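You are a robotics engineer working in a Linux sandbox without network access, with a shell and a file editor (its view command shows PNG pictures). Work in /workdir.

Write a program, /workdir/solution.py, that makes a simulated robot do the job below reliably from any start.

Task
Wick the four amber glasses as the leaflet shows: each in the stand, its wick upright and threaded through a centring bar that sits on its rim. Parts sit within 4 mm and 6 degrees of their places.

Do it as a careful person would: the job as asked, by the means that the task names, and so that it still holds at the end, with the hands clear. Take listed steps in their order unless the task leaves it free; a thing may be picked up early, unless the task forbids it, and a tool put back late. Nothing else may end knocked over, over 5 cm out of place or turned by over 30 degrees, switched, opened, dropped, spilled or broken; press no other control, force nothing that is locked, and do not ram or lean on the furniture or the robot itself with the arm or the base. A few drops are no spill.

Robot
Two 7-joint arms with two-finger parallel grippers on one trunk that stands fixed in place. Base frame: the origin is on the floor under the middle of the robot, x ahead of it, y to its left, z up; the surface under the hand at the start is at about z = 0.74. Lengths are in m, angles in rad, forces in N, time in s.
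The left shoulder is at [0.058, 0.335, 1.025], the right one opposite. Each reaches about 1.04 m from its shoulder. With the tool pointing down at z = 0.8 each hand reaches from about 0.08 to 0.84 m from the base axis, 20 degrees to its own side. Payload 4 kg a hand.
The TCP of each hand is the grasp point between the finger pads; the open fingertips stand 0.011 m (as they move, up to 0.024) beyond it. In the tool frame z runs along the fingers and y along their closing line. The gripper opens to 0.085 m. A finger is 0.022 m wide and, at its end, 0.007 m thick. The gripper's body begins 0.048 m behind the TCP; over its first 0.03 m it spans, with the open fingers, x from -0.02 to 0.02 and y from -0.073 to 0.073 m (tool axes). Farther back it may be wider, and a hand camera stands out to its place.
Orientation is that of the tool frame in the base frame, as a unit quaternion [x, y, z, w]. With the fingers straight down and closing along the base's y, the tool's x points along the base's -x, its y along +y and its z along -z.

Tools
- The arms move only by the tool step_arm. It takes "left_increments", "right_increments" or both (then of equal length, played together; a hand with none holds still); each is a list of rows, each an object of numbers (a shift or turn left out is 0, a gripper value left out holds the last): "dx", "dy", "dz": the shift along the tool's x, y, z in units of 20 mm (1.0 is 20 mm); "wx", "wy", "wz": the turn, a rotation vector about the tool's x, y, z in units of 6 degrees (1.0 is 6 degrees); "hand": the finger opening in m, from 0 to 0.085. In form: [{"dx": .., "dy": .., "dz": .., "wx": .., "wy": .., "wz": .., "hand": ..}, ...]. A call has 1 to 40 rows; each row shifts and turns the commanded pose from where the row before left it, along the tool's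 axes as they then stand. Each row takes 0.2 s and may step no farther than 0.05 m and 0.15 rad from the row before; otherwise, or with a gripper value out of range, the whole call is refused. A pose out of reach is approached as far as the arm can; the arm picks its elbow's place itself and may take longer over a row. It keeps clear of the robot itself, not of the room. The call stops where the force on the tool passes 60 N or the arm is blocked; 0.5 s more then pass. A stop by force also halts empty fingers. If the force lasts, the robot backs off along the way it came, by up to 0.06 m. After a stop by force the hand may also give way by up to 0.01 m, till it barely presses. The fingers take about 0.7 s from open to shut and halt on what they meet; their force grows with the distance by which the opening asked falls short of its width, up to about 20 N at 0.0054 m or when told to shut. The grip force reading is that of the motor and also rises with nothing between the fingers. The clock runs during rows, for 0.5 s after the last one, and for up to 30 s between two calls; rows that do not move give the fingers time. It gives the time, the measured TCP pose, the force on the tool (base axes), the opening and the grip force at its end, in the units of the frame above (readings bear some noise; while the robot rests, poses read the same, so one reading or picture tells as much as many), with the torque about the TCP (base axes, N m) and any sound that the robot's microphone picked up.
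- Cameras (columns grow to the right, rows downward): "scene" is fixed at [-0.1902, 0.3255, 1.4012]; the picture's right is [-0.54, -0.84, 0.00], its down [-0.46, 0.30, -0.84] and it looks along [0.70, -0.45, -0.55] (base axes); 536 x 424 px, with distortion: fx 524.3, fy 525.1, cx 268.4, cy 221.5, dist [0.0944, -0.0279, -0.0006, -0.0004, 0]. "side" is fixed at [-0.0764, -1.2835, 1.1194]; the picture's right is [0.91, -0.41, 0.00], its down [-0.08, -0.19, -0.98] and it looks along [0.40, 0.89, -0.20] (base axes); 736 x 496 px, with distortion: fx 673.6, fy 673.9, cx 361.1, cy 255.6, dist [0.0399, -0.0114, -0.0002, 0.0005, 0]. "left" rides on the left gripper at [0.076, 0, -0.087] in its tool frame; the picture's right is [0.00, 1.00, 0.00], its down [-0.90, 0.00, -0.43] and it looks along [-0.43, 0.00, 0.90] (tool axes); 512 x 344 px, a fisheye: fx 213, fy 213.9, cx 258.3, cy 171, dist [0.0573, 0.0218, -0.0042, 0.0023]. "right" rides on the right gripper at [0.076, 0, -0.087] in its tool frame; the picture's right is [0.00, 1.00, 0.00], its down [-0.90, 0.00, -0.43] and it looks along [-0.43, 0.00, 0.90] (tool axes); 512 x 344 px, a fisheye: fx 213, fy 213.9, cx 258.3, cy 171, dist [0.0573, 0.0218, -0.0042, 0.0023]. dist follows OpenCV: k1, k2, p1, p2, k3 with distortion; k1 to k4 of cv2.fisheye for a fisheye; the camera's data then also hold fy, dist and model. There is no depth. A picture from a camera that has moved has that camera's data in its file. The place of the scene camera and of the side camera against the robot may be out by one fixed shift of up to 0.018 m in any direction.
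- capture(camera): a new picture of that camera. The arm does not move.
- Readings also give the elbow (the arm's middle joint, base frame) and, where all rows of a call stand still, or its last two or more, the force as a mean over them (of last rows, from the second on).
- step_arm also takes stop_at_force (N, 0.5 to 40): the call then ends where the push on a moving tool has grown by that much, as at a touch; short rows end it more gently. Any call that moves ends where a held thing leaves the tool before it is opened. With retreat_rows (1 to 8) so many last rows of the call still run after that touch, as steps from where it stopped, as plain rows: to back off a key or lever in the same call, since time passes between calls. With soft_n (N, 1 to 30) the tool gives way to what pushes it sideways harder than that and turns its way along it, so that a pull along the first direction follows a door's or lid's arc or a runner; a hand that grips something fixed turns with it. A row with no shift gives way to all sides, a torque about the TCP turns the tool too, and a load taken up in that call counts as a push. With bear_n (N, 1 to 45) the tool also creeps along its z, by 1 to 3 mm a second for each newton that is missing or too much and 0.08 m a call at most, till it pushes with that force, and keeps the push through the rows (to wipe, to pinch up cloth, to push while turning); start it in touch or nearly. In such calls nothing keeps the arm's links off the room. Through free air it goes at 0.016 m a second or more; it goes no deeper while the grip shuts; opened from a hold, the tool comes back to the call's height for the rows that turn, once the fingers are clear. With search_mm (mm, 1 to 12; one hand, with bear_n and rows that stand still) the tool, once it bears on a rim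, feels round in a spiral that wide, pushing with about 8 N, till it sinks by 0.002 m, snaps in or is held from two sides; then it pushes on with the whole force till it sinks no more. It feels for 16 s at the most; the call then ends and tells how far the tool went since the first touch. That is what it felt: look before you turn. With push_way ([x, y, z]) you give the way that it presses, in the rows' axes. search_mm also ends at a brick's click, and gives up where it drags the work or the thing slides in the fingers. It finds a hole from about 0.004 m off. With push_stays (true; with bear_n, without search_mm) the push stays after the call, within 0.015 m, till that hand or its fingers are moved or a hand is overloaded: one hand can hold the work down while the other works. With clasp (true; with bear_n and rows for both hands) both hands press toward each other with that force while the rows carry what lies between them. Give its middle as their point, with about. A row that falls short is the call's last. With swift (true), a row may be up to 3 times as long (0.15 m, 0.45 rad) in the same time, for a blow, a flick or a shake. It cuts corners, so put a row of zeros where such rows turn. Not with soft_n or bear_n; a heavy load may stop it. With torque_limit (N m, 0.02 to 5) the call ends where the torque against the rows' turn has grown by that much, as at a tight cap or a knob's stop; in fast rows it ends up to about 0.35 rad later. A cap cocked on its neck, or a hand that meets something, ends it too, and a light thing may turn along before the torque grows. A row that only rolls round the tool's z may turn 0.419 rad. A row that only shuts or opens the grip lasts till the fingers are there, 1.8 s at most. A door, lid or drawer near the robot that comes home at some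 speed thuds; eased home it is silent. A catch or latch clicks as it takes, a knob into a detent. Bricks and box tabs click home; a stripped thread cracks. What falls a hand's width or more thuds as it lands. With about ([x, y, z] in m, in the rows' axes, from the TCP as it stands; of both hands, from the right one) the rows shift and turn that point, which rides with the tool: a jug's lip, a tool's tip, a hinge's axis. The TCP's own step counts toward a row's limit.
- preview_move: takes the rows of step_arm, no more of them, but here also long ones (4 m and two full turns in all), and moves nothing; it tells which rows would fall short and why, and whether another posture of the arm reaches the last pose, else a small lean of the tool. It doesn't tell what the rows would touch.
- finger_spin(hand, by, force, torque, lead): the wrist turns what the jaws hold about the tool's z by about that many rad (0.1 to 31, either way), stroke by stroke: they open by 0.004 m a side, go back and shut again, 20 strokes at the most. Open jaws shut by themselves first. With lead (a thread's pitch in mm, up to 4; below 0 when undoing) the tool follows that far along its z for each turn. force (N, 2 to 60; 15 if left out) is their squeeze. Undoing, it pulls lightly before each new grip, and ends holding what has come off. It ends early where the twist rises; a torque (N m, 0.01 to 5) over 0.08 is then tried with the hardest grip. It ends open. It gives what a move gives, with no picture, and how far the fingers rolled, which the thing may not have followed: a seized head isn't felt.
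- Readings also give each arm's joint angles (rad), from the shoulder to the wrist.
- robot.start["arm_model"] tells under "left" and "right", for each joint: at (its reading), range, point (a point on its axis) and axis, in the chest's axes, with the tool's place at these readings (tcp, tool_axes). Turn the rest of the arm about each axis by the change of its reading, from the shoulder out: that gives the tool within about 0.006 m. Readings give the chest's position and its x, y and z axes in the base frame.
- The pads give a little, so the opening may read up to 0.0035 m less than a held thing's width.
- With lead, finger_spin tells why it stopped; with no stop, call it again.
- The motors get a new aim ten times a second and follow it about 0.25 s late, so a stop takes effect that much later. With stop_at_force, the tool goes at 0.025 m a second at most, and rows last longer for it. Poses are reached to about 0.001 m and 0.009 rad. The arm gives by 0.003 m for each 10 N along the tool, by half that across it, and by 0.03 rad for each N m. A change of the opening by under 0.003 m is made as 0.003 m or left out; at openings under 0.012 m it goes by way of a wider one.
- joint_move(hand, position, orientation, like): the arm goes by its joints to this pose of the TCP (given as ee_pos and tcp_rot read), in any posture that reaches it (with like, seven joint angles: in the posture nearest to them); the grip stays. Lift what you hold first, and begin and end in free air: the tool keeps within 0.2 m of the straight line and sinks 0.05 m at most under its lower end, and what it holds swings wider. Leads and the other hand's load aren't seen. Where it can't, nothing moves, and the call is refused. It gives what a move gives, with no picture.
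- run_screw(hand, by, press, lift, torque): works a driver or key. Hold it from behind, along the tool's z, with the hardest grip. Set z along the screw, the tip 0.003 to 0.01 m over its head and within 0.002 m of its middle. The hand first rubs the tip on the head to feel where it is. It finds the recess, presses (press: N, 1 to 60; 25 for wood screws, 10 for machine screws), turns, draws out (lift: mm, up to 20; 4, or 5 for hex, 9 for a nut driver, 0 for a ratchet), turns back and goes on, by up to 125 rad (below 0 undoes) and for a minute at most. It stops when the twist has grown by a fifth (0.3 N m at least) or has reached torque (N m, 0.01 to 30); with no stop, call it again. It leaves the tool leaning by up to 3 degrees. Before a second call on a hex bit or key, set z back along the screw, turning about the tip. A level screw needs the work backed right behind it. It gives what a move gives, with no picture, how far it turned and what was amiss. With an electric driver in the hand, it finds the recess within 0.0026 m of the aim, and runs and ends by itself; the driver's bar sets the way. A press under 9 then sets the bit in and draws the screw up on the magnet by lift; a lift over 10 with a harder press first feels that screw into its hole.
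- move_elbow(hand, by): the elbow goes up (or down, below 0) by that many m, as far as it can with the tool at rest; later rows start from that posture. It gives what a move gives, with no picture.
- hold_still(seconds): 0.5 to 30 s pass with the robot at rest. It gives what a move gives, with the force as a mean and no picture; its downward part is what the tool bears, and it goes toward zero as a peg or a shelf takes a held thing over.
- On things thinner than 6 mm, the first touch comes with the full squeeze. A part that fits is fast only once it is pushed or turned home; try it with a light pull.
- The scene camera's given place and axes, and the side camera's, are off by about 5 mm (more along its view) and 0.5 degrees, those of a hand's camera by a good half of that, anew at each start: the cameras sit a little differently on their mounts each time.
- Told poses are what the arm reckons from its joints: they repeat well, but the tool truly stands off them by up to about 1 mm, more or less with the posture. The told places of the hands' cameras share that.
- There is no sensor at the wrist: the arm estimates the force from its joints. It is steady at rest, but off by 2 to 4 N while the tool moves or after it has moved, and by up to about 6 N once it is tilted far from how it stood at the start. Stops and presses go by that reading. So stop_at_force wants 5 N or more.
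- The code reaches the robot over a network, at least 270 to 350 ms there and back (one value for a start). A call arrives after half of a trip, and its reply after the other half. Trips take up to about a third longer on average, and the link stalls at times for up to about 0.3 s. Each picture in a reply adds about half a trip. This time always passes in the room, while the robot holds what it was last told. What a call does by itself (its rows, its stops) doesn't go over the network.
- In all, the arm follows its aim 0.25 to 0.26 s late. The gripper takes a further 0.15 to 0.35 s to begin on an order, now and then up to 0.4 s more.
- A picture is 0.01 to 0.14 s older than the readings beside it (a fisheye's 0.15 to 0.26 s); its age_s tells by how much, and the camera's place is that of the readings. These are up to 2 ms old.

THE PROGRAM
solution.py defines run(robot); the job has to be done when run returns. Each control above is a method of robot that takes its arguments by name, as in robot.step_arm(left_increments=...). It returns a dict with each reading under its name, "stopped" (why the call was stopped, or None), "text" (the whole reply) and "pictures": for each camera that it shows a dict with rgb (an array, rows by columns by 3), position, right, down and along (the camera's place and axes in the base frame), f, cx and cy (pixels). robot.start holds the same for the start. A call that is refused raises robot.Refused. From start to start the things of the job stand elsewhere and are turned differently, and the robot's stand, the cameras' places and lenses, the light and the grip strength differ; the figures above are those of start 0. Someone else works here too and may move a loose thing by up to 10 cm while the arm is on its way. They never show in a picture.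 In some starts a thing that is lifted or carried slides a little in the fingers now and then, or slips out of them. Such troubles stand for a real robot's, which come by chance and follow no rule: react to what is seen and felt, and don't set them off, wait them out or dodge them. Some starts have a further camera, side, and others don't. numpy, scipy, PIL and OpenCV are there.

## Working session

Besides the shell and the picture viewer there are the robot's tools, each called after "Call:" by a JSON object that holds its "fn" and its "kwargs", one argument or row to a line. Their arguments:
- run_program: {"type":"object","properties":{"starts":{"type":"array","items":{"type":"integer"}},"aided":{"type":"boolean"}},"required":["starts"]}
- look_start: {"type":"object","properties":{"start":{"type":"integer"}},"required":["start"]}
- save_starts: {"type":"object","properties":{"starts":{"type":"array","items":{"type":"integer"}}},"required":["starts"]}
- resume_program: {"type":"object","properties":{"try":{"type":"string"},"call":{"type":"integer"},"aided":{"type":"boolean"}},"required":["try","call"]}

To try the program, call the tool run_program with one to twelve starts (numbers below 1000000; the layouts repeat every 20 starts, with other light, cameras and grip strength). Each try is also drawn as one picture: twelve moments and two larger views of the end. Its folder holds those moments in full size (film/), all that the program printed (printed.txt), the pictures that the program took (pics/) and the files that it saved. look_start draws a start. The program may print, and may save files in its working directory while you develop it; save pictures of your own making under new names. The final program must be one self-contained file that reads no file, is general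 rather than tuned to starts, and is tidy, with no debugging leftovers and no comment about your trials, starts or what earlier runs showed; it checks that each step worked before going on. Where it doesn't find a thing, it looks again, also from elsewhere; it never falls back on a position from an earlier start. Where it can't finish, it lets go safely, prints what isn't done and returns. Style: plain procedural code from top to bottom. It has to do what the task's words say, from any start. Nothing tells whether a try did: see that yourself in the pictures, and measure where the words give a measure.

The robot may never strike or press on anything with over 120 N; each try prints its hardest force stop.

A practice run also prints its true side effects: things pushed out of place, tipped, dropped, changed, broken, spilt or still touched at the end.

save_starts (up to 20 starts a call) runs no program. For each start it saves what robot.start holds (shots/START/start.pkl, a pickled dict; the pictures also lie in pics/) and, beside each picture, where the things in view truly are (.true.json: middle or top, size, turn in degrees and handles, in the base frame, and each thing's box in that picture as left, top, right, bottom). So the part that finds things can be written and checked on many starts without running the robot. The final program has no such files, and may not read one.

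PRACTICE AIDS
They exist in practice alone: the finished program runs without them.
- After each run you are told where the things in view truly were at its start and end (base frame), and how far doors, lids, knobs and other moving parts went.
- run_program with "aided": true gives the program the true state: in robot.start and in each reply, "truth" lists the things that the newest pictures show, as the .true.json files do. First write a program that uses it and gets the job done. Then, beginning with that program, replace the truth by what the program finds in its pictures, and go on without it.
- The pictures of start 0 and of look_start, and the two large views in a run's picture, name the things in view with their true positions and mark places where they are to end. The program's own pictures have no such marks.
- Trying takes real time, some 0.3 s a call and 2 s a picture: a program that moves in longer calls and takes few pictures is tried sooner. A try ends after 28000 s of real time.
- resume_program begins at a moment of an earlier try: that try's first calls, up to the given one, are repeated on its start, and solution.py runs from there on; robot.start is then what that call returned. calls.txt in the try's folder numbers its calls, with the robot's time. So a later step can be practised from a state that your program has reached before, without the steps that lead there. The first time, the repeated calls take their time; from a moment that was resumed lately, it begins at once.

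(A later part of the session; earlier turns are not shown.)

View /workdir/v/a.png

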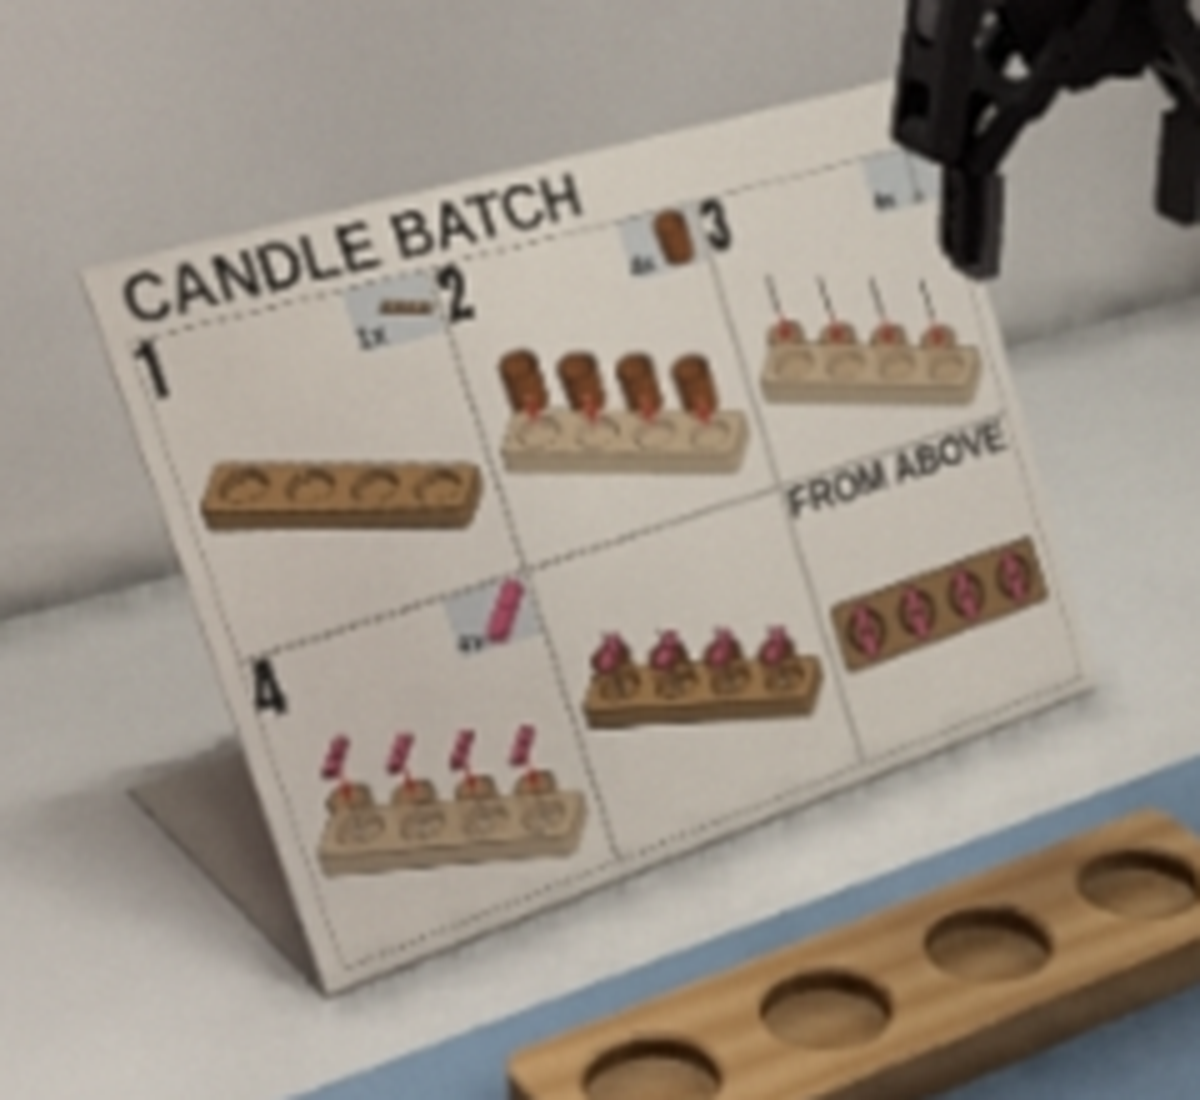

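View /workdir/v/b.png

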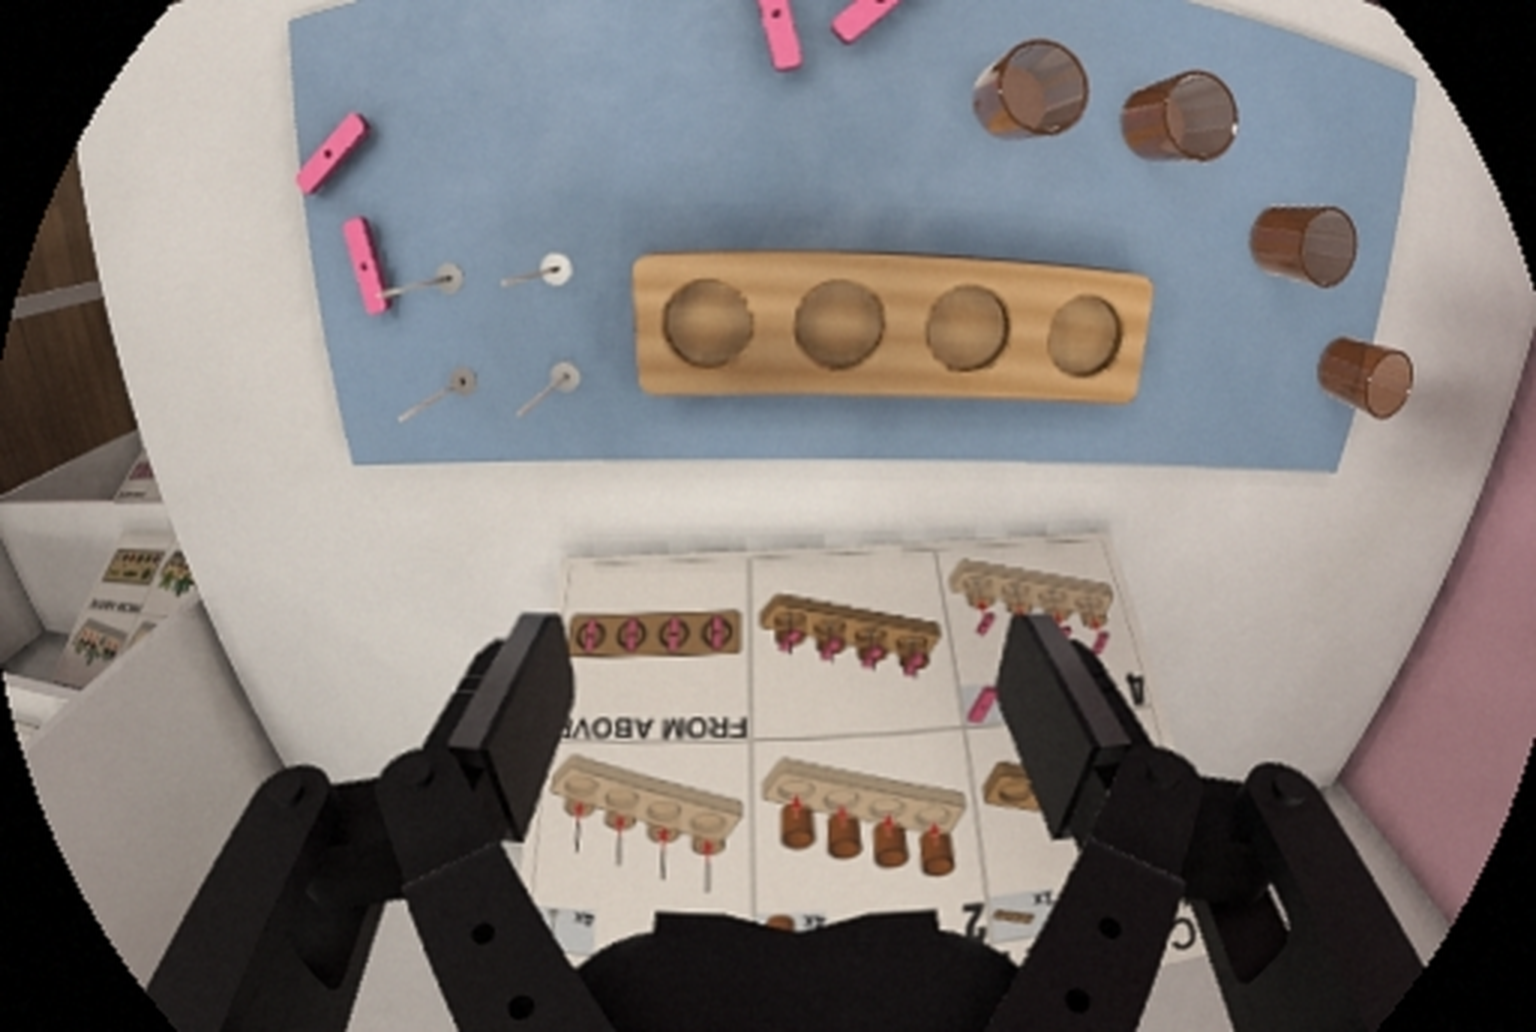

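```bash
cd /workdir; python3 -c "
import json,glob,pickle
for s in range(20):
    T={}
    for f in glob.glob(f'shots/{s}/pics/*.true.json'):
        for t in json.load(open(f))['things']:
            T[(t['name'],tuple(t['centre']))]=t
    d=pickle.load(open(f'shots/{s}/start.pkl','rb'))
    print('---',s,list(d['pictures']),d['left_ee_pos'],d['right_ee_pos'],d['chest position'],d['pictures']['scene']['position'])
    names=sorted(set(k[0] for k in T))
    for n in names:
        L=[t for k,t in sorted(T.items()) if k[0]==n]
        print('  ',n,set(tuple(t['size']) for t in L),[(*t['centre'],t['yaw']) for t in L])
"
```

```text
--- 0 ['scene', 'right', 'left', 'side'] [0.4856, 0.2437, 1.0372] [0.4849, -0.2449, 1.0652] [0.0001, 0.0, 1.025] [-0.1902  0.3255  1.4012]
   amber glass {(0.052, 0.052, 0.055)} [(0.329, -0.107, 0.777, 54.0), (0.329, -0.009, 0.777, 125.0), (0.389, 0.103, 0.777, 70.0), (0.473, 0.194, 0.777, -1.0)]
   blue work board {(0.8, 0.32, 0.009)} [(0.403, -0.17, 0.744, -90.0)]
   candle batch leaflet {(0.42, 0.193, 0.265)} [(0.727, -0.193, 0.873, -87.0)]
   centring bar {(0.064, 0.016, 0.014)} [(0.277, -0.189, 0.756, 134.0), (0.288, -0.247, 0.756, 13.0), (0.342, -0.534, 0.756, -56.0), (0.418, -0.516, 0.756, -170.0)]
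   long wick {(0.02, 0.02, 0.086)} [(0.433, -0.46, 0.792, -90.0), (0.433, -0.385, 0.792, -90.0), (0.503, -0.46, 0.792, -90.0), (0.503, -0.385, 0.792, -90.0)]
   pouring stand {(0.32, 0.084, 0.028)} [(0.468, -0.17, 0.763, -90.0)]
--- 1 ['scene', 'right', 'left', 'side'] [0.5031, 0.3745, 1.0498] [0.5343, -0.1009, 1.0097] [-0.0, 0.0001, 1.0249] [ 0.2682 -0.8939  1.3843]
   amber glass {(0.052, 0.052, 0.055)} [(0.368, 0.133, 0.777, -4.0), (0.405, 0.214, 0.777, -13.0), (0.411, -0.016, 0.777, 14.0), (0.57, 0.222, 0.777, -35.0)]
   blue work board {(0.8, 0.32, 0.009)} [(0.453, -0.17, 0.744, -90.0)]
   candle batch leaflet {(0.42, 0.193, 0.265)} [(0.756, -0.2, 0.873, -89.0)]
   centring bar {(0.064, 0.016, 0.014)} [(0.32, -0.139, 0.756, -78.0), (0.33, -0.449, 0.756, -55.0), (0.423, -0.26, 0.756, -119.0), (0.482, -0.515, 0.756, 83.0)]
   long wick {(0.02, 0.02, 0.086)} [(0.483, -0.46, 0.792, -90.0), (0.483, -0.385, 0.792, -90.0), (0.553, -0.46, 0.792, -90.0), (0.553, -0.385, 0.792, -90.0)]
   pouring stand {(0.32, 0.084, 0.028)} [(0.518, -0.17, 0.763, -90.0)]
--- 2 ['scene', 'right', 'left', 'side'] [0.4837, 0.2478, 1.0675] [0.514, -0.1771, 1.0222] [0.0001, 0.0, 1.0248] [ 0.0024 -0.8299  1.3754]
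   amber glass {(0.052, 0.052, 0.055)} [(0.384, 0.069, 0.777, 5.0), (0.421, -0.011, 0.777, 93.0), (0.45, 0.229, 0.777, -169.0), (0.577, 0.1, 0.777, 96.0)]
   blue work board {(0.8, 0.32, 0.009)} [(0.453, -0.17, 0.744, -90.0)]
   candle batch leaflet {(0.42, 0.193, 0.265)} [(0.776, -0.149, 0.873, -95.0)]
   centring bar {(0.064, 0.016, 0.014)} [(0.342, -0.5, 0.756, 98.0), (0.36, -0.111, 0.756, 167.0), (0.423, -0.489, 0.756, -92.0), (0.619, -0.504, 0.752, -55.0)]
   long wick {(0.02, 0.02, 0.086)} [(0.483, -0.46, 0.792, -90.0), (0.483, -0.385, 0.792, -90.0), (0.553, -0.46, 0.792, -90.0), (0.553, -0.385, 0.792, -90.0)]
   pouring stand {(0.32, 0.084, 0.028)} [(0.518, -0.17, 0.763, -90.0)]
--- 3 ['scene', 'right', 'left', 'side'] [0.4869, 0.2405, 1.0137] [0.4285, -0.1664, 1.0829] [-0.0002, -0.0, 1.0249] [ 0.1184 -0.7189  1.5502]
   amber glass {(0.052, 0.052, 0.055)} [(0.415, 0.118, 0.777, 76.0), (0.418, -0.042, 0.777, -133.0), (0.464, -0.143, 0.777, 131.0), (0.472, 0.213, 0.777, 51.0)]
   blue work board {(0.8, 0.32, 0.009)} [(0.503, -0.17, 0.744, -90.0)]
   centring bar {(0.064, 0.016, 0.014)} [(0.382, -0.145, 0.756, 93.0), (0.399, -0.542, 0.756, -80.0), (0.42, -0.261, 0.756, -54.0), (0.67, -0.491, 0.752, 135.0)]
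   long wick {(0.02, 0.02, 0.086)} [(0.533, -0.46, 0.792, -90.0), (0.533, -0.385, 0.792, -90.0), (0.603, -0.46, 0.792, -90.0), (0.603, -0.385, 0.792, -90.0)]
   pouring stand {(0.32, 0.084, 0.028)} [(0.568, -0.17, 0.763, -90.0)]
--- 4 ['scene', 'right', 'left', 'side'] [0.4149, 0.351, 1.0741] [0.5338, -0.1014, 1.0143] [0.0, 0.0001, 1.0249] [ 0.3878 -0.7433  1.4965]
   amber glass {(0.052, 0.052, 0.055)} [(0.418, 0.124, 0.777, 139.0), (0.46, 0.215, 0.777, -177.0), (0.537, 0.175, 0.777, -18.0), (0.553, 0.267, 0.777, -52.0)]
   blue work board {(0.8, 0.32, 0.009)} [(0.453, -0.12, 0.744, -90.0)]
   candle batch leaflet {(0.42, 0.193, 0.265)} [(0.758, -0.073, 0.873, -88.0)]
   centring bar {(0.064, 0.016, 0.014)} [(0.359, -0.083, 0.756, 165.0), (0.4, -0.144, 0.756, 158.0), (0.409, -0.207, 0.756, -144.0), (0.418, -0.451, 0.756, -68.0)]
   long wick {(0.02, 0.02, 0.086)} [(0.483, -0.41, 0.792, -90.0), (0.483, -0.335, 0.792, -90.0), (0.553, -0.41, 0.792, -90.0), (0.553, -0.335, 0.792, -90.0)]
   pouring stand {(0.32, 0.084, 0.028)} [(0.518, -0.12, 0.763, -90.0)]
--- 5 ['scene', 'right', 'left', 'side'] [0.5048, 0.2001, 1.0142] [0.5184, -0.1606, 1.0121] [-0.0001, -0.0001, 1.0249] [ 0.3445 -0.9977  1.8869]
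   amber glass {(0.052, 0.052, 0.055)} [(0.277, -0.114, 0.777, 162.0), (0.335, 0.07, 0.777, 45.0), (0.463, 0.199, 0.777, -117.0), (0.542, 0.106, 0.777, 125.0)]
   blue work board {(0.8, 0.32, 0.009)} [(0.403, -0.17, 0.744, -90.0)]
   candle batch leaflet {(0.42, 0.193, 0.265)} [(0.726, -0.14, 0.873, -92.0)]
   centring bar {(0.064, 0.016, 0.014)} [(0.287, -0.363, 0.756, -149.0), (0.363, -0.507, 0.756, -42.0), (0.468, -0.425, 0.756, 89.0), (0.51, -0.546, 0.756, -29.0)]
   long wick {(0.02, 0.02, 0.086)} [(0.433, -0.46, 0.792, -90.0), (0.433, -0.385, 0.792, -90.0), (0.503, -0.46, 0.792, -90.0), (0.503, -0.385, 0.792, -90.0)]
   pouring stand {(0.32, 0.084, 0.028)} [(0.468, -0.17, 0.763, -90.0)]
--- 6 ['scene', 'right', 'left', 'side'] [0.5146, 0.1739, 1.0023] [0.4283, -0.168, 1.0595] [0.0001, 0.0002, 1.0248] [ 0.0292 -0.8872  1.4013]
   amber glass {(0.052, 0.052, 0.055)} [(0.314, -0.169, 0.777, -108.0), (0.337, 0.084, 0.777, 17.0), (0.418, 0.215, 0.777, 18.0), (0.47, 0.054, 0.777, 71.0)]
   blue work board {(0.8, 0.32, 0.009)} [(0.403, -0.17, 0.744, -90.0)]
   candle batch leaflet {(0.42, 0.193, 0.265)} [(0.711, -0.222, 0.873, -81.0)]
   centring bar {(0.064, 0.016, 0.014)} [(0.272, -0.366, 0.756, 19.0), (0.311, -0.466, 0.756, -128.0), (0.366, -0.401, 0.756, -99.0), (0.561, -0.535, 0.756, 95.0)]
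   long wick {(0.02, 0.02, 0.086)} [(0.433, -0.46, 0.792, -90.0), (0.433, -0.385, 0.792, -90.0), (0.503, -0.46, 0.792, -90.0), (0.503, -0.385, 0.792, -90.0)]
   pouring stand {(0.32, 0.084, 0.028)} [(0.468, -0.17, 0.763, -90.0)]
--- 7 ['scene', 'right', 'left', 'side'] [0.4736, 0.2678, 1.069] [0.509, -0.1912, 1.0379] [-0.0001, 0.0001, 1.0248] [ 0.1585 -0.8363  1.4497]
   amber glass {(0.052, 0.052, 0.055)} [(0.343, -0.087, 0.777, -15.0), (0.374, 0.109, 0.777, -110.0), (0.487, 0.177, 0.777, 15.0), (0.575, 0.141, 0.774, 81.0)]
   blue work board {(0.8, 0.32, 0.009)} [(0.403, -0.17, 0.744, -90.0)]
   candle batch leaflet {(0.42, 0.193, 0.265)} [(0.699, -0.235, 0.873, -91.0)]
   centring bar {(0.064, 0.016, 0.014)} [(0.246, -0.165, 0.756, -72.0), (0.262, -0.347, 0.756, -39.0), (0.367, -0.538, 0.756, 37.0), (0.367, -0.451, 0.756, -145.0)]
   long wick {(0.02, 0.02, 0.086)} [(0.433, -0.46, 0.792, -90.0), (0.433, -0.385, 0.792, -90.0), (0.503, -0.46, 0.792, -90.0), (0.503, -0.385, 0.792, -90.0)]
   pouring stand {(0.32, 0.084, 0.028)} [(0.468, -0.17, 0.763, -90.0)]
--- 8 ['scene', 'right', 'left', 'side'] [0.489, 0.2375, 1.0552] [0.5048, -0.2011, 1.0484] [-0.0001, 0.0001, 1.0248] [0.0076 0.2489 1.6537]
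   amber glass {(0.052, 0.052, 0.055)} [(0.299, -0.003, 0.777, 170.0), (0.299, 0.137, 0.777, -29.0), (0.347, -0.113, 0.777, -54.0), (0.431, 0.193, 0.777, -152.0)]
   blue work board {(0.8, 0.32, 0.009)} [(0.403, -0.17, 0.744, -90.0)]
   candle batch leaflet {(0.42, 0.193, 0.265)} [(0.688, -0.13, 0.873, -90.0)]
   centring bar {(0.064, 0.016, 0.014)} [(0.266, -0.07, 0.756, 157.0), (0.276, -0.27, 0.756, -168.0), (0.297, -0.406, 0.756, 24.0), (0.322, -0.554, 0.756, -113.0)]
   long wick {(0.02, 0.02, 0.086)} [(0.433, -0.46, 0.792, -90.0), (0.433, -0.385, 0.792, -90.0), (0.503, -0.46, 0.792, -90.0), (0.503, -0.385, 0.792, -90.0)]
   pouring stand {(0.32, 0.084, 0.028)} [(0.468, -0.17, 0.763, -90.0)]
--- 9 ['scene', 'right', 'left', 'side'] [0.4566, 0.2958, 1.1028] [0.5106, -0.1862, 1.0429] [0.0001, -0.0001, 1.0249] [ 0.0764 -0.8859  1.4491]
   amber glass {(0.052, 0.052, 0.055)} [(0.285, 0.009, 0.777, 44.0), (0.317, 0.185, 0.777, -151.0), (0.509, 0.049, 0.777, -92.0), (0.527, 0.188, 0.777, 135.0)]
   blue work board {(0.8, 0.32, 0.009)} [(0.403, -0.17, 0.744, -90.0)]
   candle batch leaflet {(0.42, 0.193, 0.265)} [(0.71, -0.141, 0.873, -86.0)]
   centring bar {(0.064, 0.016, 0.014)} [(0.249, -0.404, 0.756, -113.0), (0.322, -0.217, 0.756, -100.0), (0.45, -0.544, 0.756, 105.0), (0.555, -0.525, 0.756, -78.0)]
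   long wick {(0.02, 0.02, 0.086)} [(0.433, -0.46, 0.792, -90.0), (0.433, -0.385, 0.792, -90.0), (0.503, -0.46, 0.792, -90.0), (0.503, -0.385, 0.792, -90.0)]
   pouring stand {(0.32, 0.084, 0.028)} [(0.468, -0.17, 0.763, -90.0)]
--- 10 ['scene', 'right', 'left', 'side'] [0.5062, 0.1984, 1.019] [0.4975, -0.219, 1.0201] [0.0001, -0.0, 1.0248] [0.0556 0.3153 1.6524]
   amber glass {(0.052, 0.052, 0.055)} [(0.322, -0.03, 0.777, -121.0), (0.358, -0.141, 0.777, 94.0), (0.444, 0.194, 0.777, 76.0), (0.512, 0.073, 0.777, -168.0)]
   blue work board {(0.8, 0.32, 0.009)} [(0.403, -0.17, 0.744, -90.0)]
   candle batch leaflet {(0.42, 0.193, 0.265)} [(0.705, -0.196, 0.873, -85.0)]
   centring bar {(0.064, 0.016, 0.014)} [(0.262, -0.301, 0.756, -104.0), (0.283, -0.175, 0.756, -67.0), (0.319, -0.282, 0.756, 137.0), (0.568, -0.459, 0.752, 46.0)]
   long wick {(0.02, 0.02, 0.086)} [(0.433, -0.46, 0.792, -90.0), (0.433, -0.385, 0.792, -90.0), (0.503, -0.46, 0.792, -90.0), (0.503, -0.385, 0.792, -90.0)]
   pouring stand {(0.32, 0.084, 0.028)} [(0.468, -0.17, 0.763, -90.0)]
--- 11 ['scene', 'right', 'left', 'side'] [0.4667, 0.2792, 1.0291] [0.4419, -0.1283, 1.05] [-0.0002, 0.0002, 1.0247] [ 0.2513 -1.0784  1.7693]
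   amber glass {(0.052, 0.052, 0.055)} [(0.349, -0.015, 0.777, -129.0), (0.449, 0.176, 0.777, -17.0), (0.482, 0.268, 0.777, 133.0), (0.612, 0.108, 0.777, -77.0)]
   blue work board {(0.8, 0.32, 0.009)} [(0.503, -0.12, 0.744, -90.0)]
   candle batch leaflet {(0.42, 0.193, 0.265)} [(0.805, -0.149, 0.873, -82.0)]
   centring bar {(0.064, 0.016, 0.014)} [(0.376, -0.472, 0.756, 0.0), (0.395, -0.165, 0.756, -16.0), (0.442, 0.005, 0.756, -91.0), (0.608, -0.508, 0.756, 121.0)]
   long wick {(0.02, 0.02, 0.086)} [(0.533, -0.41, 0.792, -90.0), (0.533, -0.335, 0.792, -90.0), (0.603, -0.41, 0.792, -90.0), (0.603, -0.335, 0.792, -90.0)]
   pouring stand {(0.32, 0.084, 0.028)} [(0.568, -0.12, 0.763, -90.0)]
--- 12 ['scene', 'right', 'left', 'side'] [0.4562, 0.2942, 1.0391] [0.4391, -0.1376, 1.0701] [0.0001, 0.0001, 1.0248] [ 0.1842 -0.7856  1.4319]
   amber glass {(0.052, 0.052, 0.055)} [(0.302, -0.03, 0.777, -171.0), (0.328, 0.127, 0.777, -71.0), (0.498, 0.277, 0.777, -80.0), (0.529, 0.11, 0.777, -90.0)]
   blue work board {(0.8, 0.32, 0.009)} [(0.453, -0.12, 0.744, -90.0)]
   candle batch leaflet {(0.42, 0.193, 0.265)} [(0.768, -0.139, 0.873, -78.0)]
   centring bar {(0.064, 0.016, 0.014)} [(0.313, -0.472, 0.756, -58.0), (0.389, -0.409, 0.756, -24.0), (0.396, -0.023, 0.756, -52.0), (0.606, -0.348, 0.756, 97.0)]
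   long wick {(0.02, 0.02, 0.086)} [(0.483, -0.41, 0.792, -90.0), (0.483, -0.335, 0.792, -90.0), (0.553, -0.41, 0.792, -90.0), (0.553, -0.335, 0.792, -90.0)]
   pouring stand {(0.32, 0.084, 0.028)} [(0.518, -0.12, 0.763, -90.0)]
--- 13 ['scene', 'right', 'left', 'side'] [0.4872, 0.2403, 1.0644] [0.4247, -0.1769, 1.0698] [-0.0001, -0.0, 1.025] [ 0.2602 -0.802   1.5251]
   amber glass {(0.052, 0.052, 0.055)} [(0.396, 0.041, 0.777, -4.0), (0.443, -0.042, 0.777, -33.0), (0.492, 0.242, 0.774, -158.0), (0.558, 0.139, 0.777, 75.0)]
   blue work board {(0.8, 0.32, 0.009)} [(0.503, -0.17, 0.744, -90.0)]
   candle batch leaflet {(0.42, 0.193, 0.265)} [(0.802, -0.204, 0.873, -92.0)]
   centring bar {(0.064, 0.016, 0.014)} [(0.353, -0.097, 0.753, 154.0), (0.446, -0.511, 0.756, -167.0), (0.447, -0.455, 0.756, -44.0), (0.653, -0.474, 0.756, -47.0)]
   long wick {(0.02, 0.02, 0.086)} [(0.533, -0.46, 0.792, -90.0), (0.533, -0.385, 0.792, -90.0), (0.603, -0.46, 0.792, -90.0), (0.603, -0.385, 0.792, -90.0)]
   pouring stand {(0.32, 0.084, 0.028)} [(0.568, -0.17, 0.763, -90.0)]
--- 14 ['scene', 'right', 'left', 'side'] [0.5079, 0.1934, 1.0116] [0.486, -0.2443, 1.0299] [0.0001, -0.0, 1.0249] [ 0.1425 -0.8995  1.3794]
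   amber glass {(0.052, 0.052, 0.055)} [(0.379, -0.035, 0.777, 46.0), (0.382, -0.221, 0.777, -11.0), (0.42, 0.202, 0.777, 165.0), (0.595, 0.144, 0.777, 130.0)]
   blue work board {(0.8, 0.32, 0.009)} [(0.453, -0.17, 0.744, -90.0)]
   candle batch leaflet {(0.42, 0.193, 0.265)} [(0.764, -0.154, 0.873, -97.0)]
   centring bar {(0.064, 0.016, 0.014)} [(0.334, -0.099, 0.756, 10.0), (0.531, -0.535, 0.756, -66.0), (0.597, -0.339, 0.756, 88.0), (0.615, -0.509, 0.752, -41.0)]
   long wick {(0.02, 0.02, 0.086)} [(0.483, -0.46, 0.792, -90.0), (0.483, -0.385, 0.792, -90.0), (0.553, -0.46, 0.792, -90.0), (0.553, -0.385, 0.792, -90.0)]
   pouring stand {(0.32, 0.084, 0.028)} [(0.518, -0.17, 0.763, -90.0)]
--- 15 ['scene', 'right', 'left', 'side'] [0.4782, 0.2593, 1.0134] [0.4329, -0.1551, 1.0858] [-0.0001, -0.0, 1.0248] [ 0.6463 -0.9884  1.8525]
   amber glass {(0.052, 0.052, 0.055)} [(0.309, 0.1, 0.777, -102.0), (0.384, -0.011, 0.777, 97.0), (0.504, 0.105, 0.777, 127.0), (0.556, 0.189, 0.777, 73.0)]
   blue work board {(0.8, 0.32, 0.009)} [(0.403, -0.17, 0.744, -90.0)]
   candle batch leaflet {(0.42, 0.193, 0.265)} [(0.709, -0.088, 0.873, -97.0)]
   centring bar {(0.064, 0.016, 0.014)} [(0.248, -0.408, 0.756, 87.0), (0.314, -0.033, 0.756, -65.0), (0.332, -0.537, 0.756, 155.0), (0.56, -0.527, 0.756, -75.0)]
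   long wick {(0.02, 0.02, 0.086)} [(0.433, -0.46, 0.792, -90.0), (0.433, -0.385, 0.792, -90.0), (0.503, -0.46, 0.792, -90.0), (0.503, -0.385, 0.792, -90.0)]
   pouring stand {(0.32, 0.084, 0.028)} [(0.468, -0.17, 0.763, -90.0)]
--- 16 ['scene', 'right', 'left', 'side'] [0.5157, 0.1722, 1.0364] [0.4792, -0.2572, 0.9962] [-0.0, -0.0001, 1.0249] [-0.0619  0.3458  1.5145]
   amber glass {(0.052, 0.052, 0.055)} [(0.278, -0.173, 0.777, 58.0), (0.319, 0.172, 0.777, -147.0), (0.365, 0.038, 0.777, -38.0), (0.552, 0.122, 0.777, -112.0)]
   blue work board {(0.8, 0.32, 0.009)} [(0.403, -0.17, 0.744, -90.0)]
   candle batch leaflet {(0.42, 0.193, 0.265)} [(0.699, -0.144, 0.873, -91.0)]
   centring bar {(0.064, 0.016, 0.014)} [(0.276, -0.468, 0.756, 96.0), (0.303, -0.546, 0.756, -27.0), (0.311, -0.089, 0.756, 50.0), (0.315, -0.253, 0.756, -119.0)]
   long wick {(0.02, 0.02, 0.086)} [(0.433, -0.46, 0.792, -90.0), (0.433, -0.385, 0.792, -90.0), (0.503, -0.46, 0.792, -90.0), (0.503, -0.385, 0.792, -90.0)]
   pouring stand {(0.32, 0.084, 0.028)} [(0.468, -0.17, 0.763, -90.0)]
--- 17 ['scene', 'right', 'left', 'side'] [0.419, 0.1887, 1.07] [0.4271, -0.1708, 1.0696] [0.0001, -0.0, 1.0248] [ 0.0334 -0.7031  1.4067]
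   amber glass {(0.052, 0.052, 0.055)} [(0.362, -0.042, 0.777, -4.0), (0.416, 0.17, 0.777, -84.0), (0.481, -0.094, 0.777, -88.0), (0.519, 0.225, 0.777, 161.0)]
   blue work board {(0.8, 0.32, 0.009)} [(0.503, -0.17, 0.744, -90.0)]
   candle batch leaflet {(0.42, 0.193, 0.265)} [(0.807, -0.168, 0.873, -95.0)]
   centring bar {(0.064, 0.016, 0.014)} [(0.411, -0.372, 0.756, -22.0), (0.412, -0.475, 0.756, -7.0), (0.445, -0.432, 0.756, -19.0), (0.472, -0.217, 0.756, 132.0)]
   long wick {(0.02, 0.02, 0.086)} [(0.533, -0.46, 0.792, -90.0), (0.533, -0.385, 0.792, -90.0), (0.603, -0.46, 0.792, -90.0), (0.603, -0.385, 0.792, -90.0)]
   pouring stand {(0.32, 0.084, 0.028)} [(0.568, -0.17, 0.763, -90.0)]
--- 18 ['scene', 'right', 'left', 'side'] [0.4821, 0.2514, 1.0292] [0.4455, -0.1139, 1.034] [0.0001, -0.0, 1.0249] [ 0.8568 -0.5933  1.4972]
   amber glass {(0.052, 0.052, 0.055)} [(0.287, -0.013, 0.777, -103.0), (0.356, 0.141, 0.777, -37.0), (0.455, 0.058, 0.777, 1.0), (0.486, 0.214, 0.777, 48.0)]
   blue work board {(0.8, 0.32, 0.009)} [(0.403, -0.17, 0.744, -90.0)]
   candle batch leaflet {(0.42, 0.193, 0.265)} [(0.721, -0.162, 0.873, -99.0)]
   centring bar {(0.064, 0.016, 0.014)} [(0.246, -0.202, 0.756, -110.0), (0.32, -0.546, 0.756, 88.0), (0.431, -0.535, 0.756, 101.0), (0.592, -0.433, 0.747, 102.0)]
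   long wick {(0.02, 0.02, 0.086)} [(0.433, -0.46, 0.792, -90.0), (0.433, -0.385, 0.792, -90.0), (0.503, -0.46, 0.792, -90.0), (0.503, -0.385, 0.792, -90.0)]
   pouring stand {(0.32, 0.084, 0.028)} [(0.468, -0.17, 0.763, -90.0)]
--- 19 ['scene', 'right', 'left', 'side'] [0.4937, 0.2277, 1.0033] [0.4422, -0.1251, 1.0448] [-0.0, 0.0001, 1.0249] [ 0.0832 -0.7628  1.4912]
   amber glass {(0.052, 0.052, 0.055)} [(0.332, -0.162, 0.777, -75.0), (0.337, 0.097, 0.777, -158.0), (0.485, 0.204, 0.777, -93.0), (0.539, 0.092, 0.777, -72.0)]
   blue work board {(0.8, 0.32, 0.009)} [(0.403, -0.17, 0.744, -90.0)]
   candle batch leaflet {(0.42, 0.193, 0.265)} [(0.704, -0.174, 0.873, -87.0)]
   centring bar {(0.064, 0.016, 0.014)} [(0.206, -0.343, 0.747, 103.0), (0.249, -0.077, 0.756, 100.0), (0.26, -0.524, 0.756, -87.0), (0.371, -0.258, 0.756, -157.0)]
   long wick {(0.02, 0.02, 0.086)} [(0.433, -0.46, 0.792, -90.0), (0.433, -0.385, 0.792, -90.0), (0.503, -0.46, 0.792, -90.0), (0.503, -0.385, 0.792, -90.0)]
   pouring stand {(0.32, 0.084, 0.028)} [(0.468, -0.17, 0.763, -90.0)]
```

```bash
cd /workdir; python3 -c "
from PIL import Image
for k in range(2):
    W=Image.new('RGB',(536*4,424*3))
    for i in range(10):
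        W.paste(Image.open(f'shots/{k*10+i}/pics/000_scene.png'),(536*(i%4),424*(i//4)))
    W.save(f'v/m{k}.png')
"
```

```text
(no output)
```

View /workdir/v/m0.png

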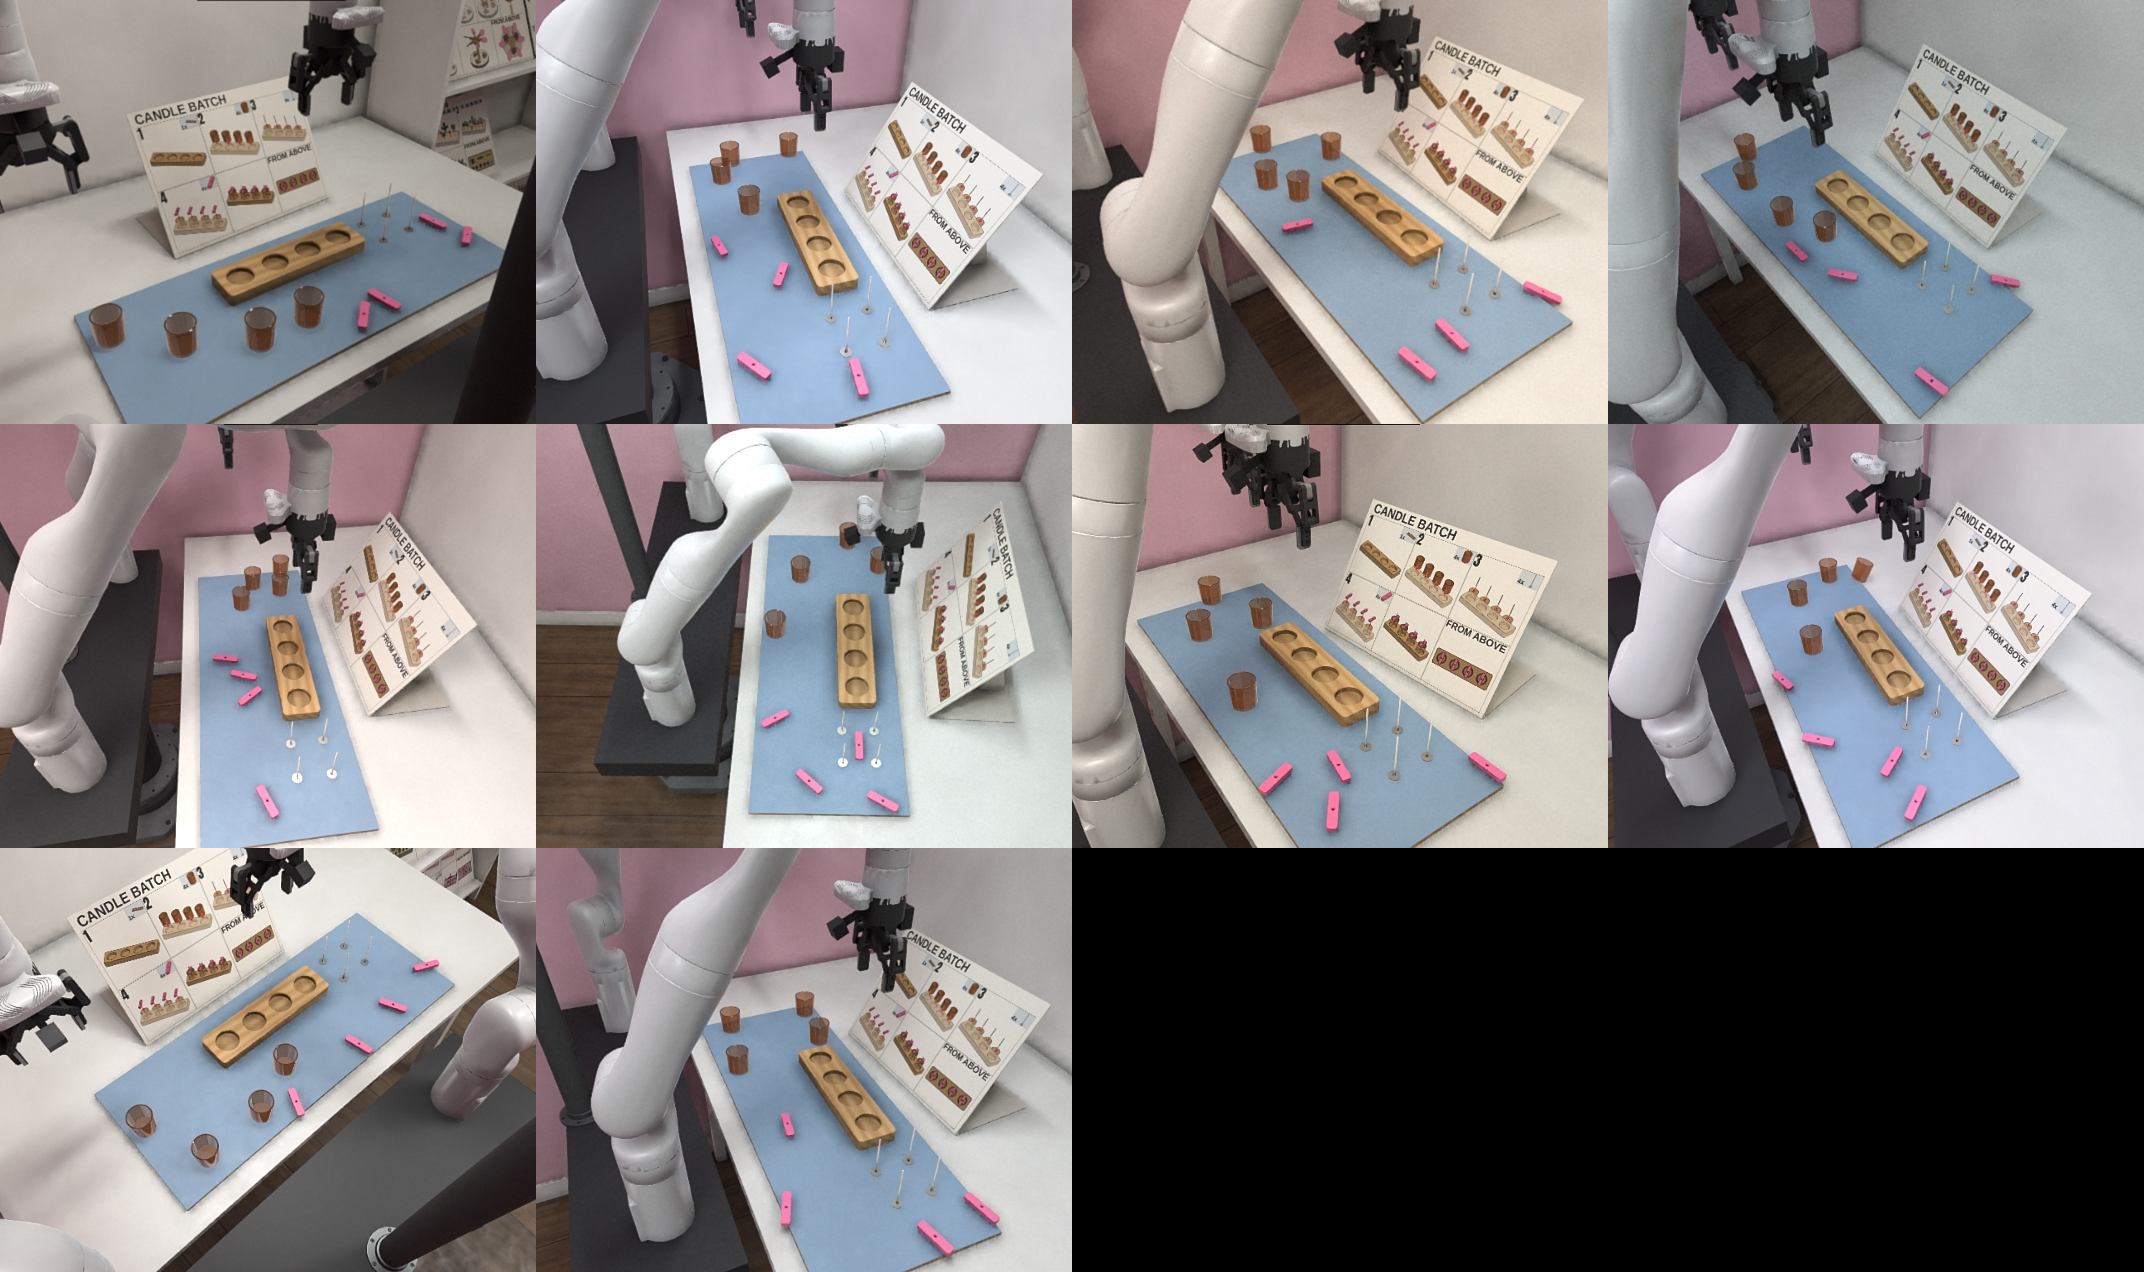

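View /workdir/v/m1.png

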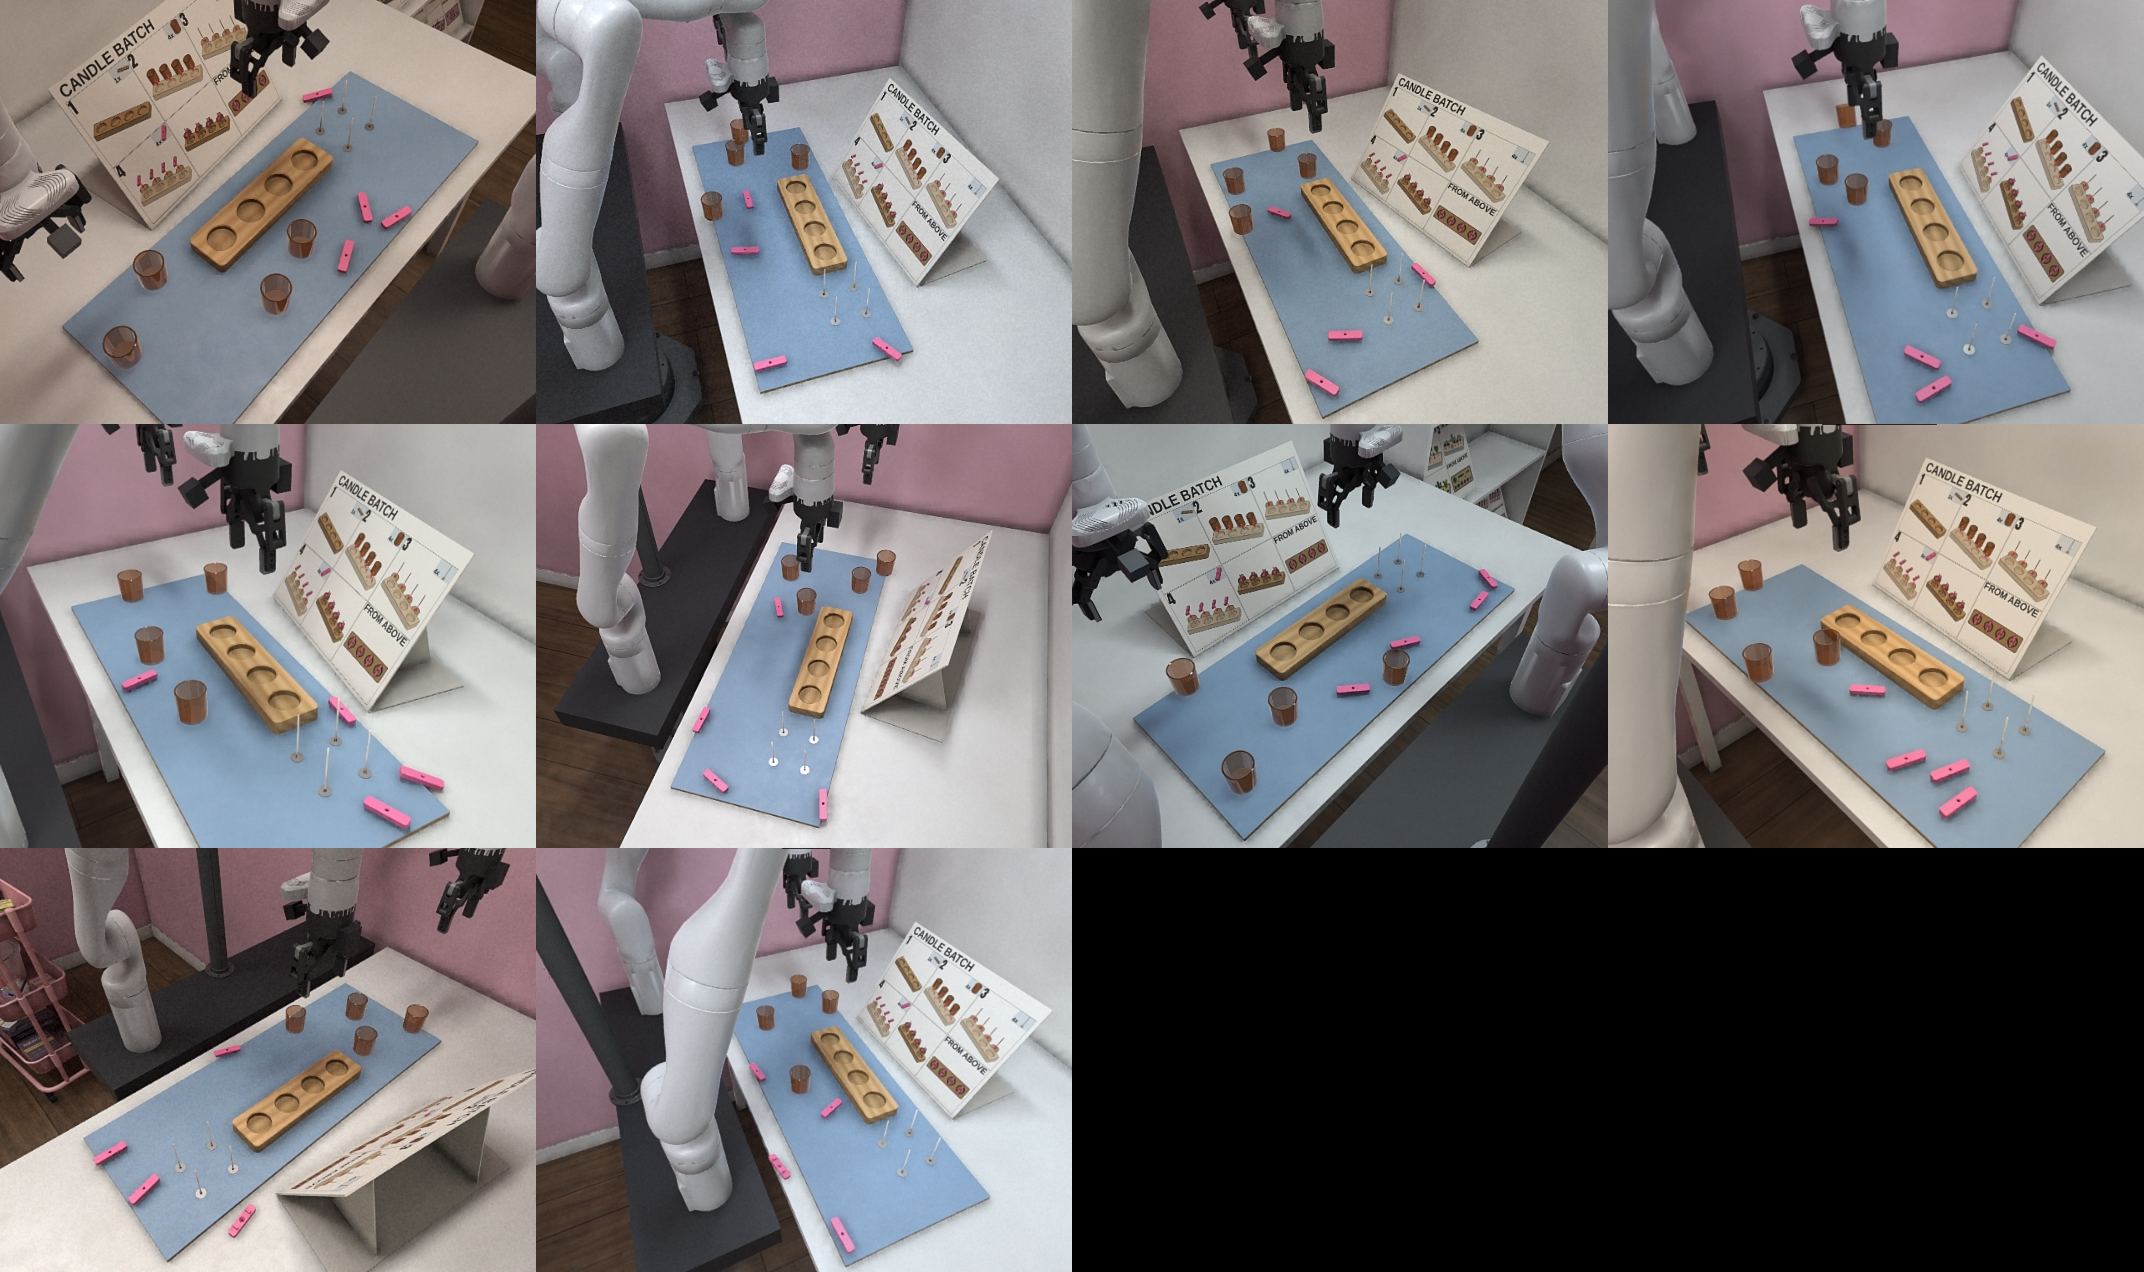

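```bash
cd /workdir; python3 -c "
import json,glob,pickle
for s in range(20):
    T={}
    for f in glob.glob(f'shots/{s}/pics/*.true.json'):
        for t in json.load(open(f))['things']:
            T[(t['name'],tuple(t['centre']))]=t
    for t in T.values():
        if t['tilt']!=0 or set(t)-{'name','centre','size','yaw','tilt','foot_top_z','box'}: print(s,t)
from PIL import Image
W=Image.new('RGB',(1500,1000))
W.paste(Image.open('shots/18/pics/000_scene.png').crop((215,345,275,405)).resize((500,500),Image.LANCZOS),(0,0))
W.paste(Image.open('shots/18/pics/000_scene.png').crop((85,280,175,370)).resize((500,500),Image.LANCZOS),(500,0))
W.paste(Image.open('shots/19/pics/000_scene.png').crop((215,290,275,350)).resize((500,500),Image.LANCZOS),(1000,0))
W.paste(Image.open('shots/0/pics/000_side.png').crop((380,280,500,400)).resize((500,500),Image.LANCZOS),(0,500))
W.paste(Image.open('shots/0/pics/000_side.png').crop((255,235,355,335)).resize((500,500),Image.LANCZOS),(500,500))
W.paste(Image.open('shots/14/pics/000_scene.png').crop((340,320,460,420)).resize((500,500),Image.LANCZOS),(1000,500))
W.save('v/a.png')
"
```

```text
2 {'name': 'centring bar', 'centre': [0.619, -0.504, 0.752], 'size': [0.064, 0.016, 0.014], 'yaw': -55.0, 'tilt': 15, 'foot_top_z': [0.736, 0.767], 'box': [19, 171, 25, 183]}
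3 {'name': 'centring bar', 'centre': [0.67, -0.491, 0.752], 'size': [0.064, 0.016, 0.014], 'yaw': 135.0, 'tilt': 15, 'foot_top_z': [0.736, 0.767], 'box': [15, 193, 23, 206]}
7 {'name': 'amber glass', 'centre': [0.575, 0.141, 0.774], 'size': [0.052, 0.052, 0.055], 'yaw': 81.0, 'tilt': 25, 'foot_top_z': [0.736, 0.812], 'box': [181, 152, 210, 189]}
10 {'name': 'centring bar', 'centre': [0.568, -0.459, 0.752], 'size': [0.064, 0.016, 0.014], 'yaw': 46.0, 'tilt': 15, 'foot_top_z': [0.736, 0.767], 'box': [5, 151, 26, 169]}
13 {'name': 'amber glass', 'centre': [0.492, 0.242, 0.774], 'size': [0.052, 0.052, 0.055], 'yaw': -158.0, 'tilt': 25, 'foot_top_z': [0.734, 0.813], 'box': [243, 103, 282, 137]}
13 {'name': 'centring bar', 'centre': [0.353, -0.097, 0.753], 'size': [0.064, 0.016, 0.014], 'yaw': 154.0, 'tilt': 12, 'foot_top_z': [0.739, 0.767], 'box': [82, 40, 101, 75]}
14 {'name': 'centring bar', 'centre': [0.615, -0.509, 0.752], 'size': [0.064, 0.016, 0.014], 'yaw': -41.0, 'tilt': 16, 'foot_top_z': [0.736, 0.768], 'box': [6, 168, 16, 184]}
18 {'name': 'centring bar', 'centre': [0.592, -0.433, 0.747], 'size': [0.064, 0.016, 0.014], 'yaw': 102.0, 'tilt': 180, 'foot_top_z': [0.74, 0.754], 'box': [16, 170, 29, 180]}
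19 {'name': 'centring bar', 'centre': [0.206, -0.343, 0.747], 'size': [0.064, 0.016, 0.014], 'yaw': 103.0, 'tilt': 180, 'foot_top_z': [0.74, 0.754]}
```

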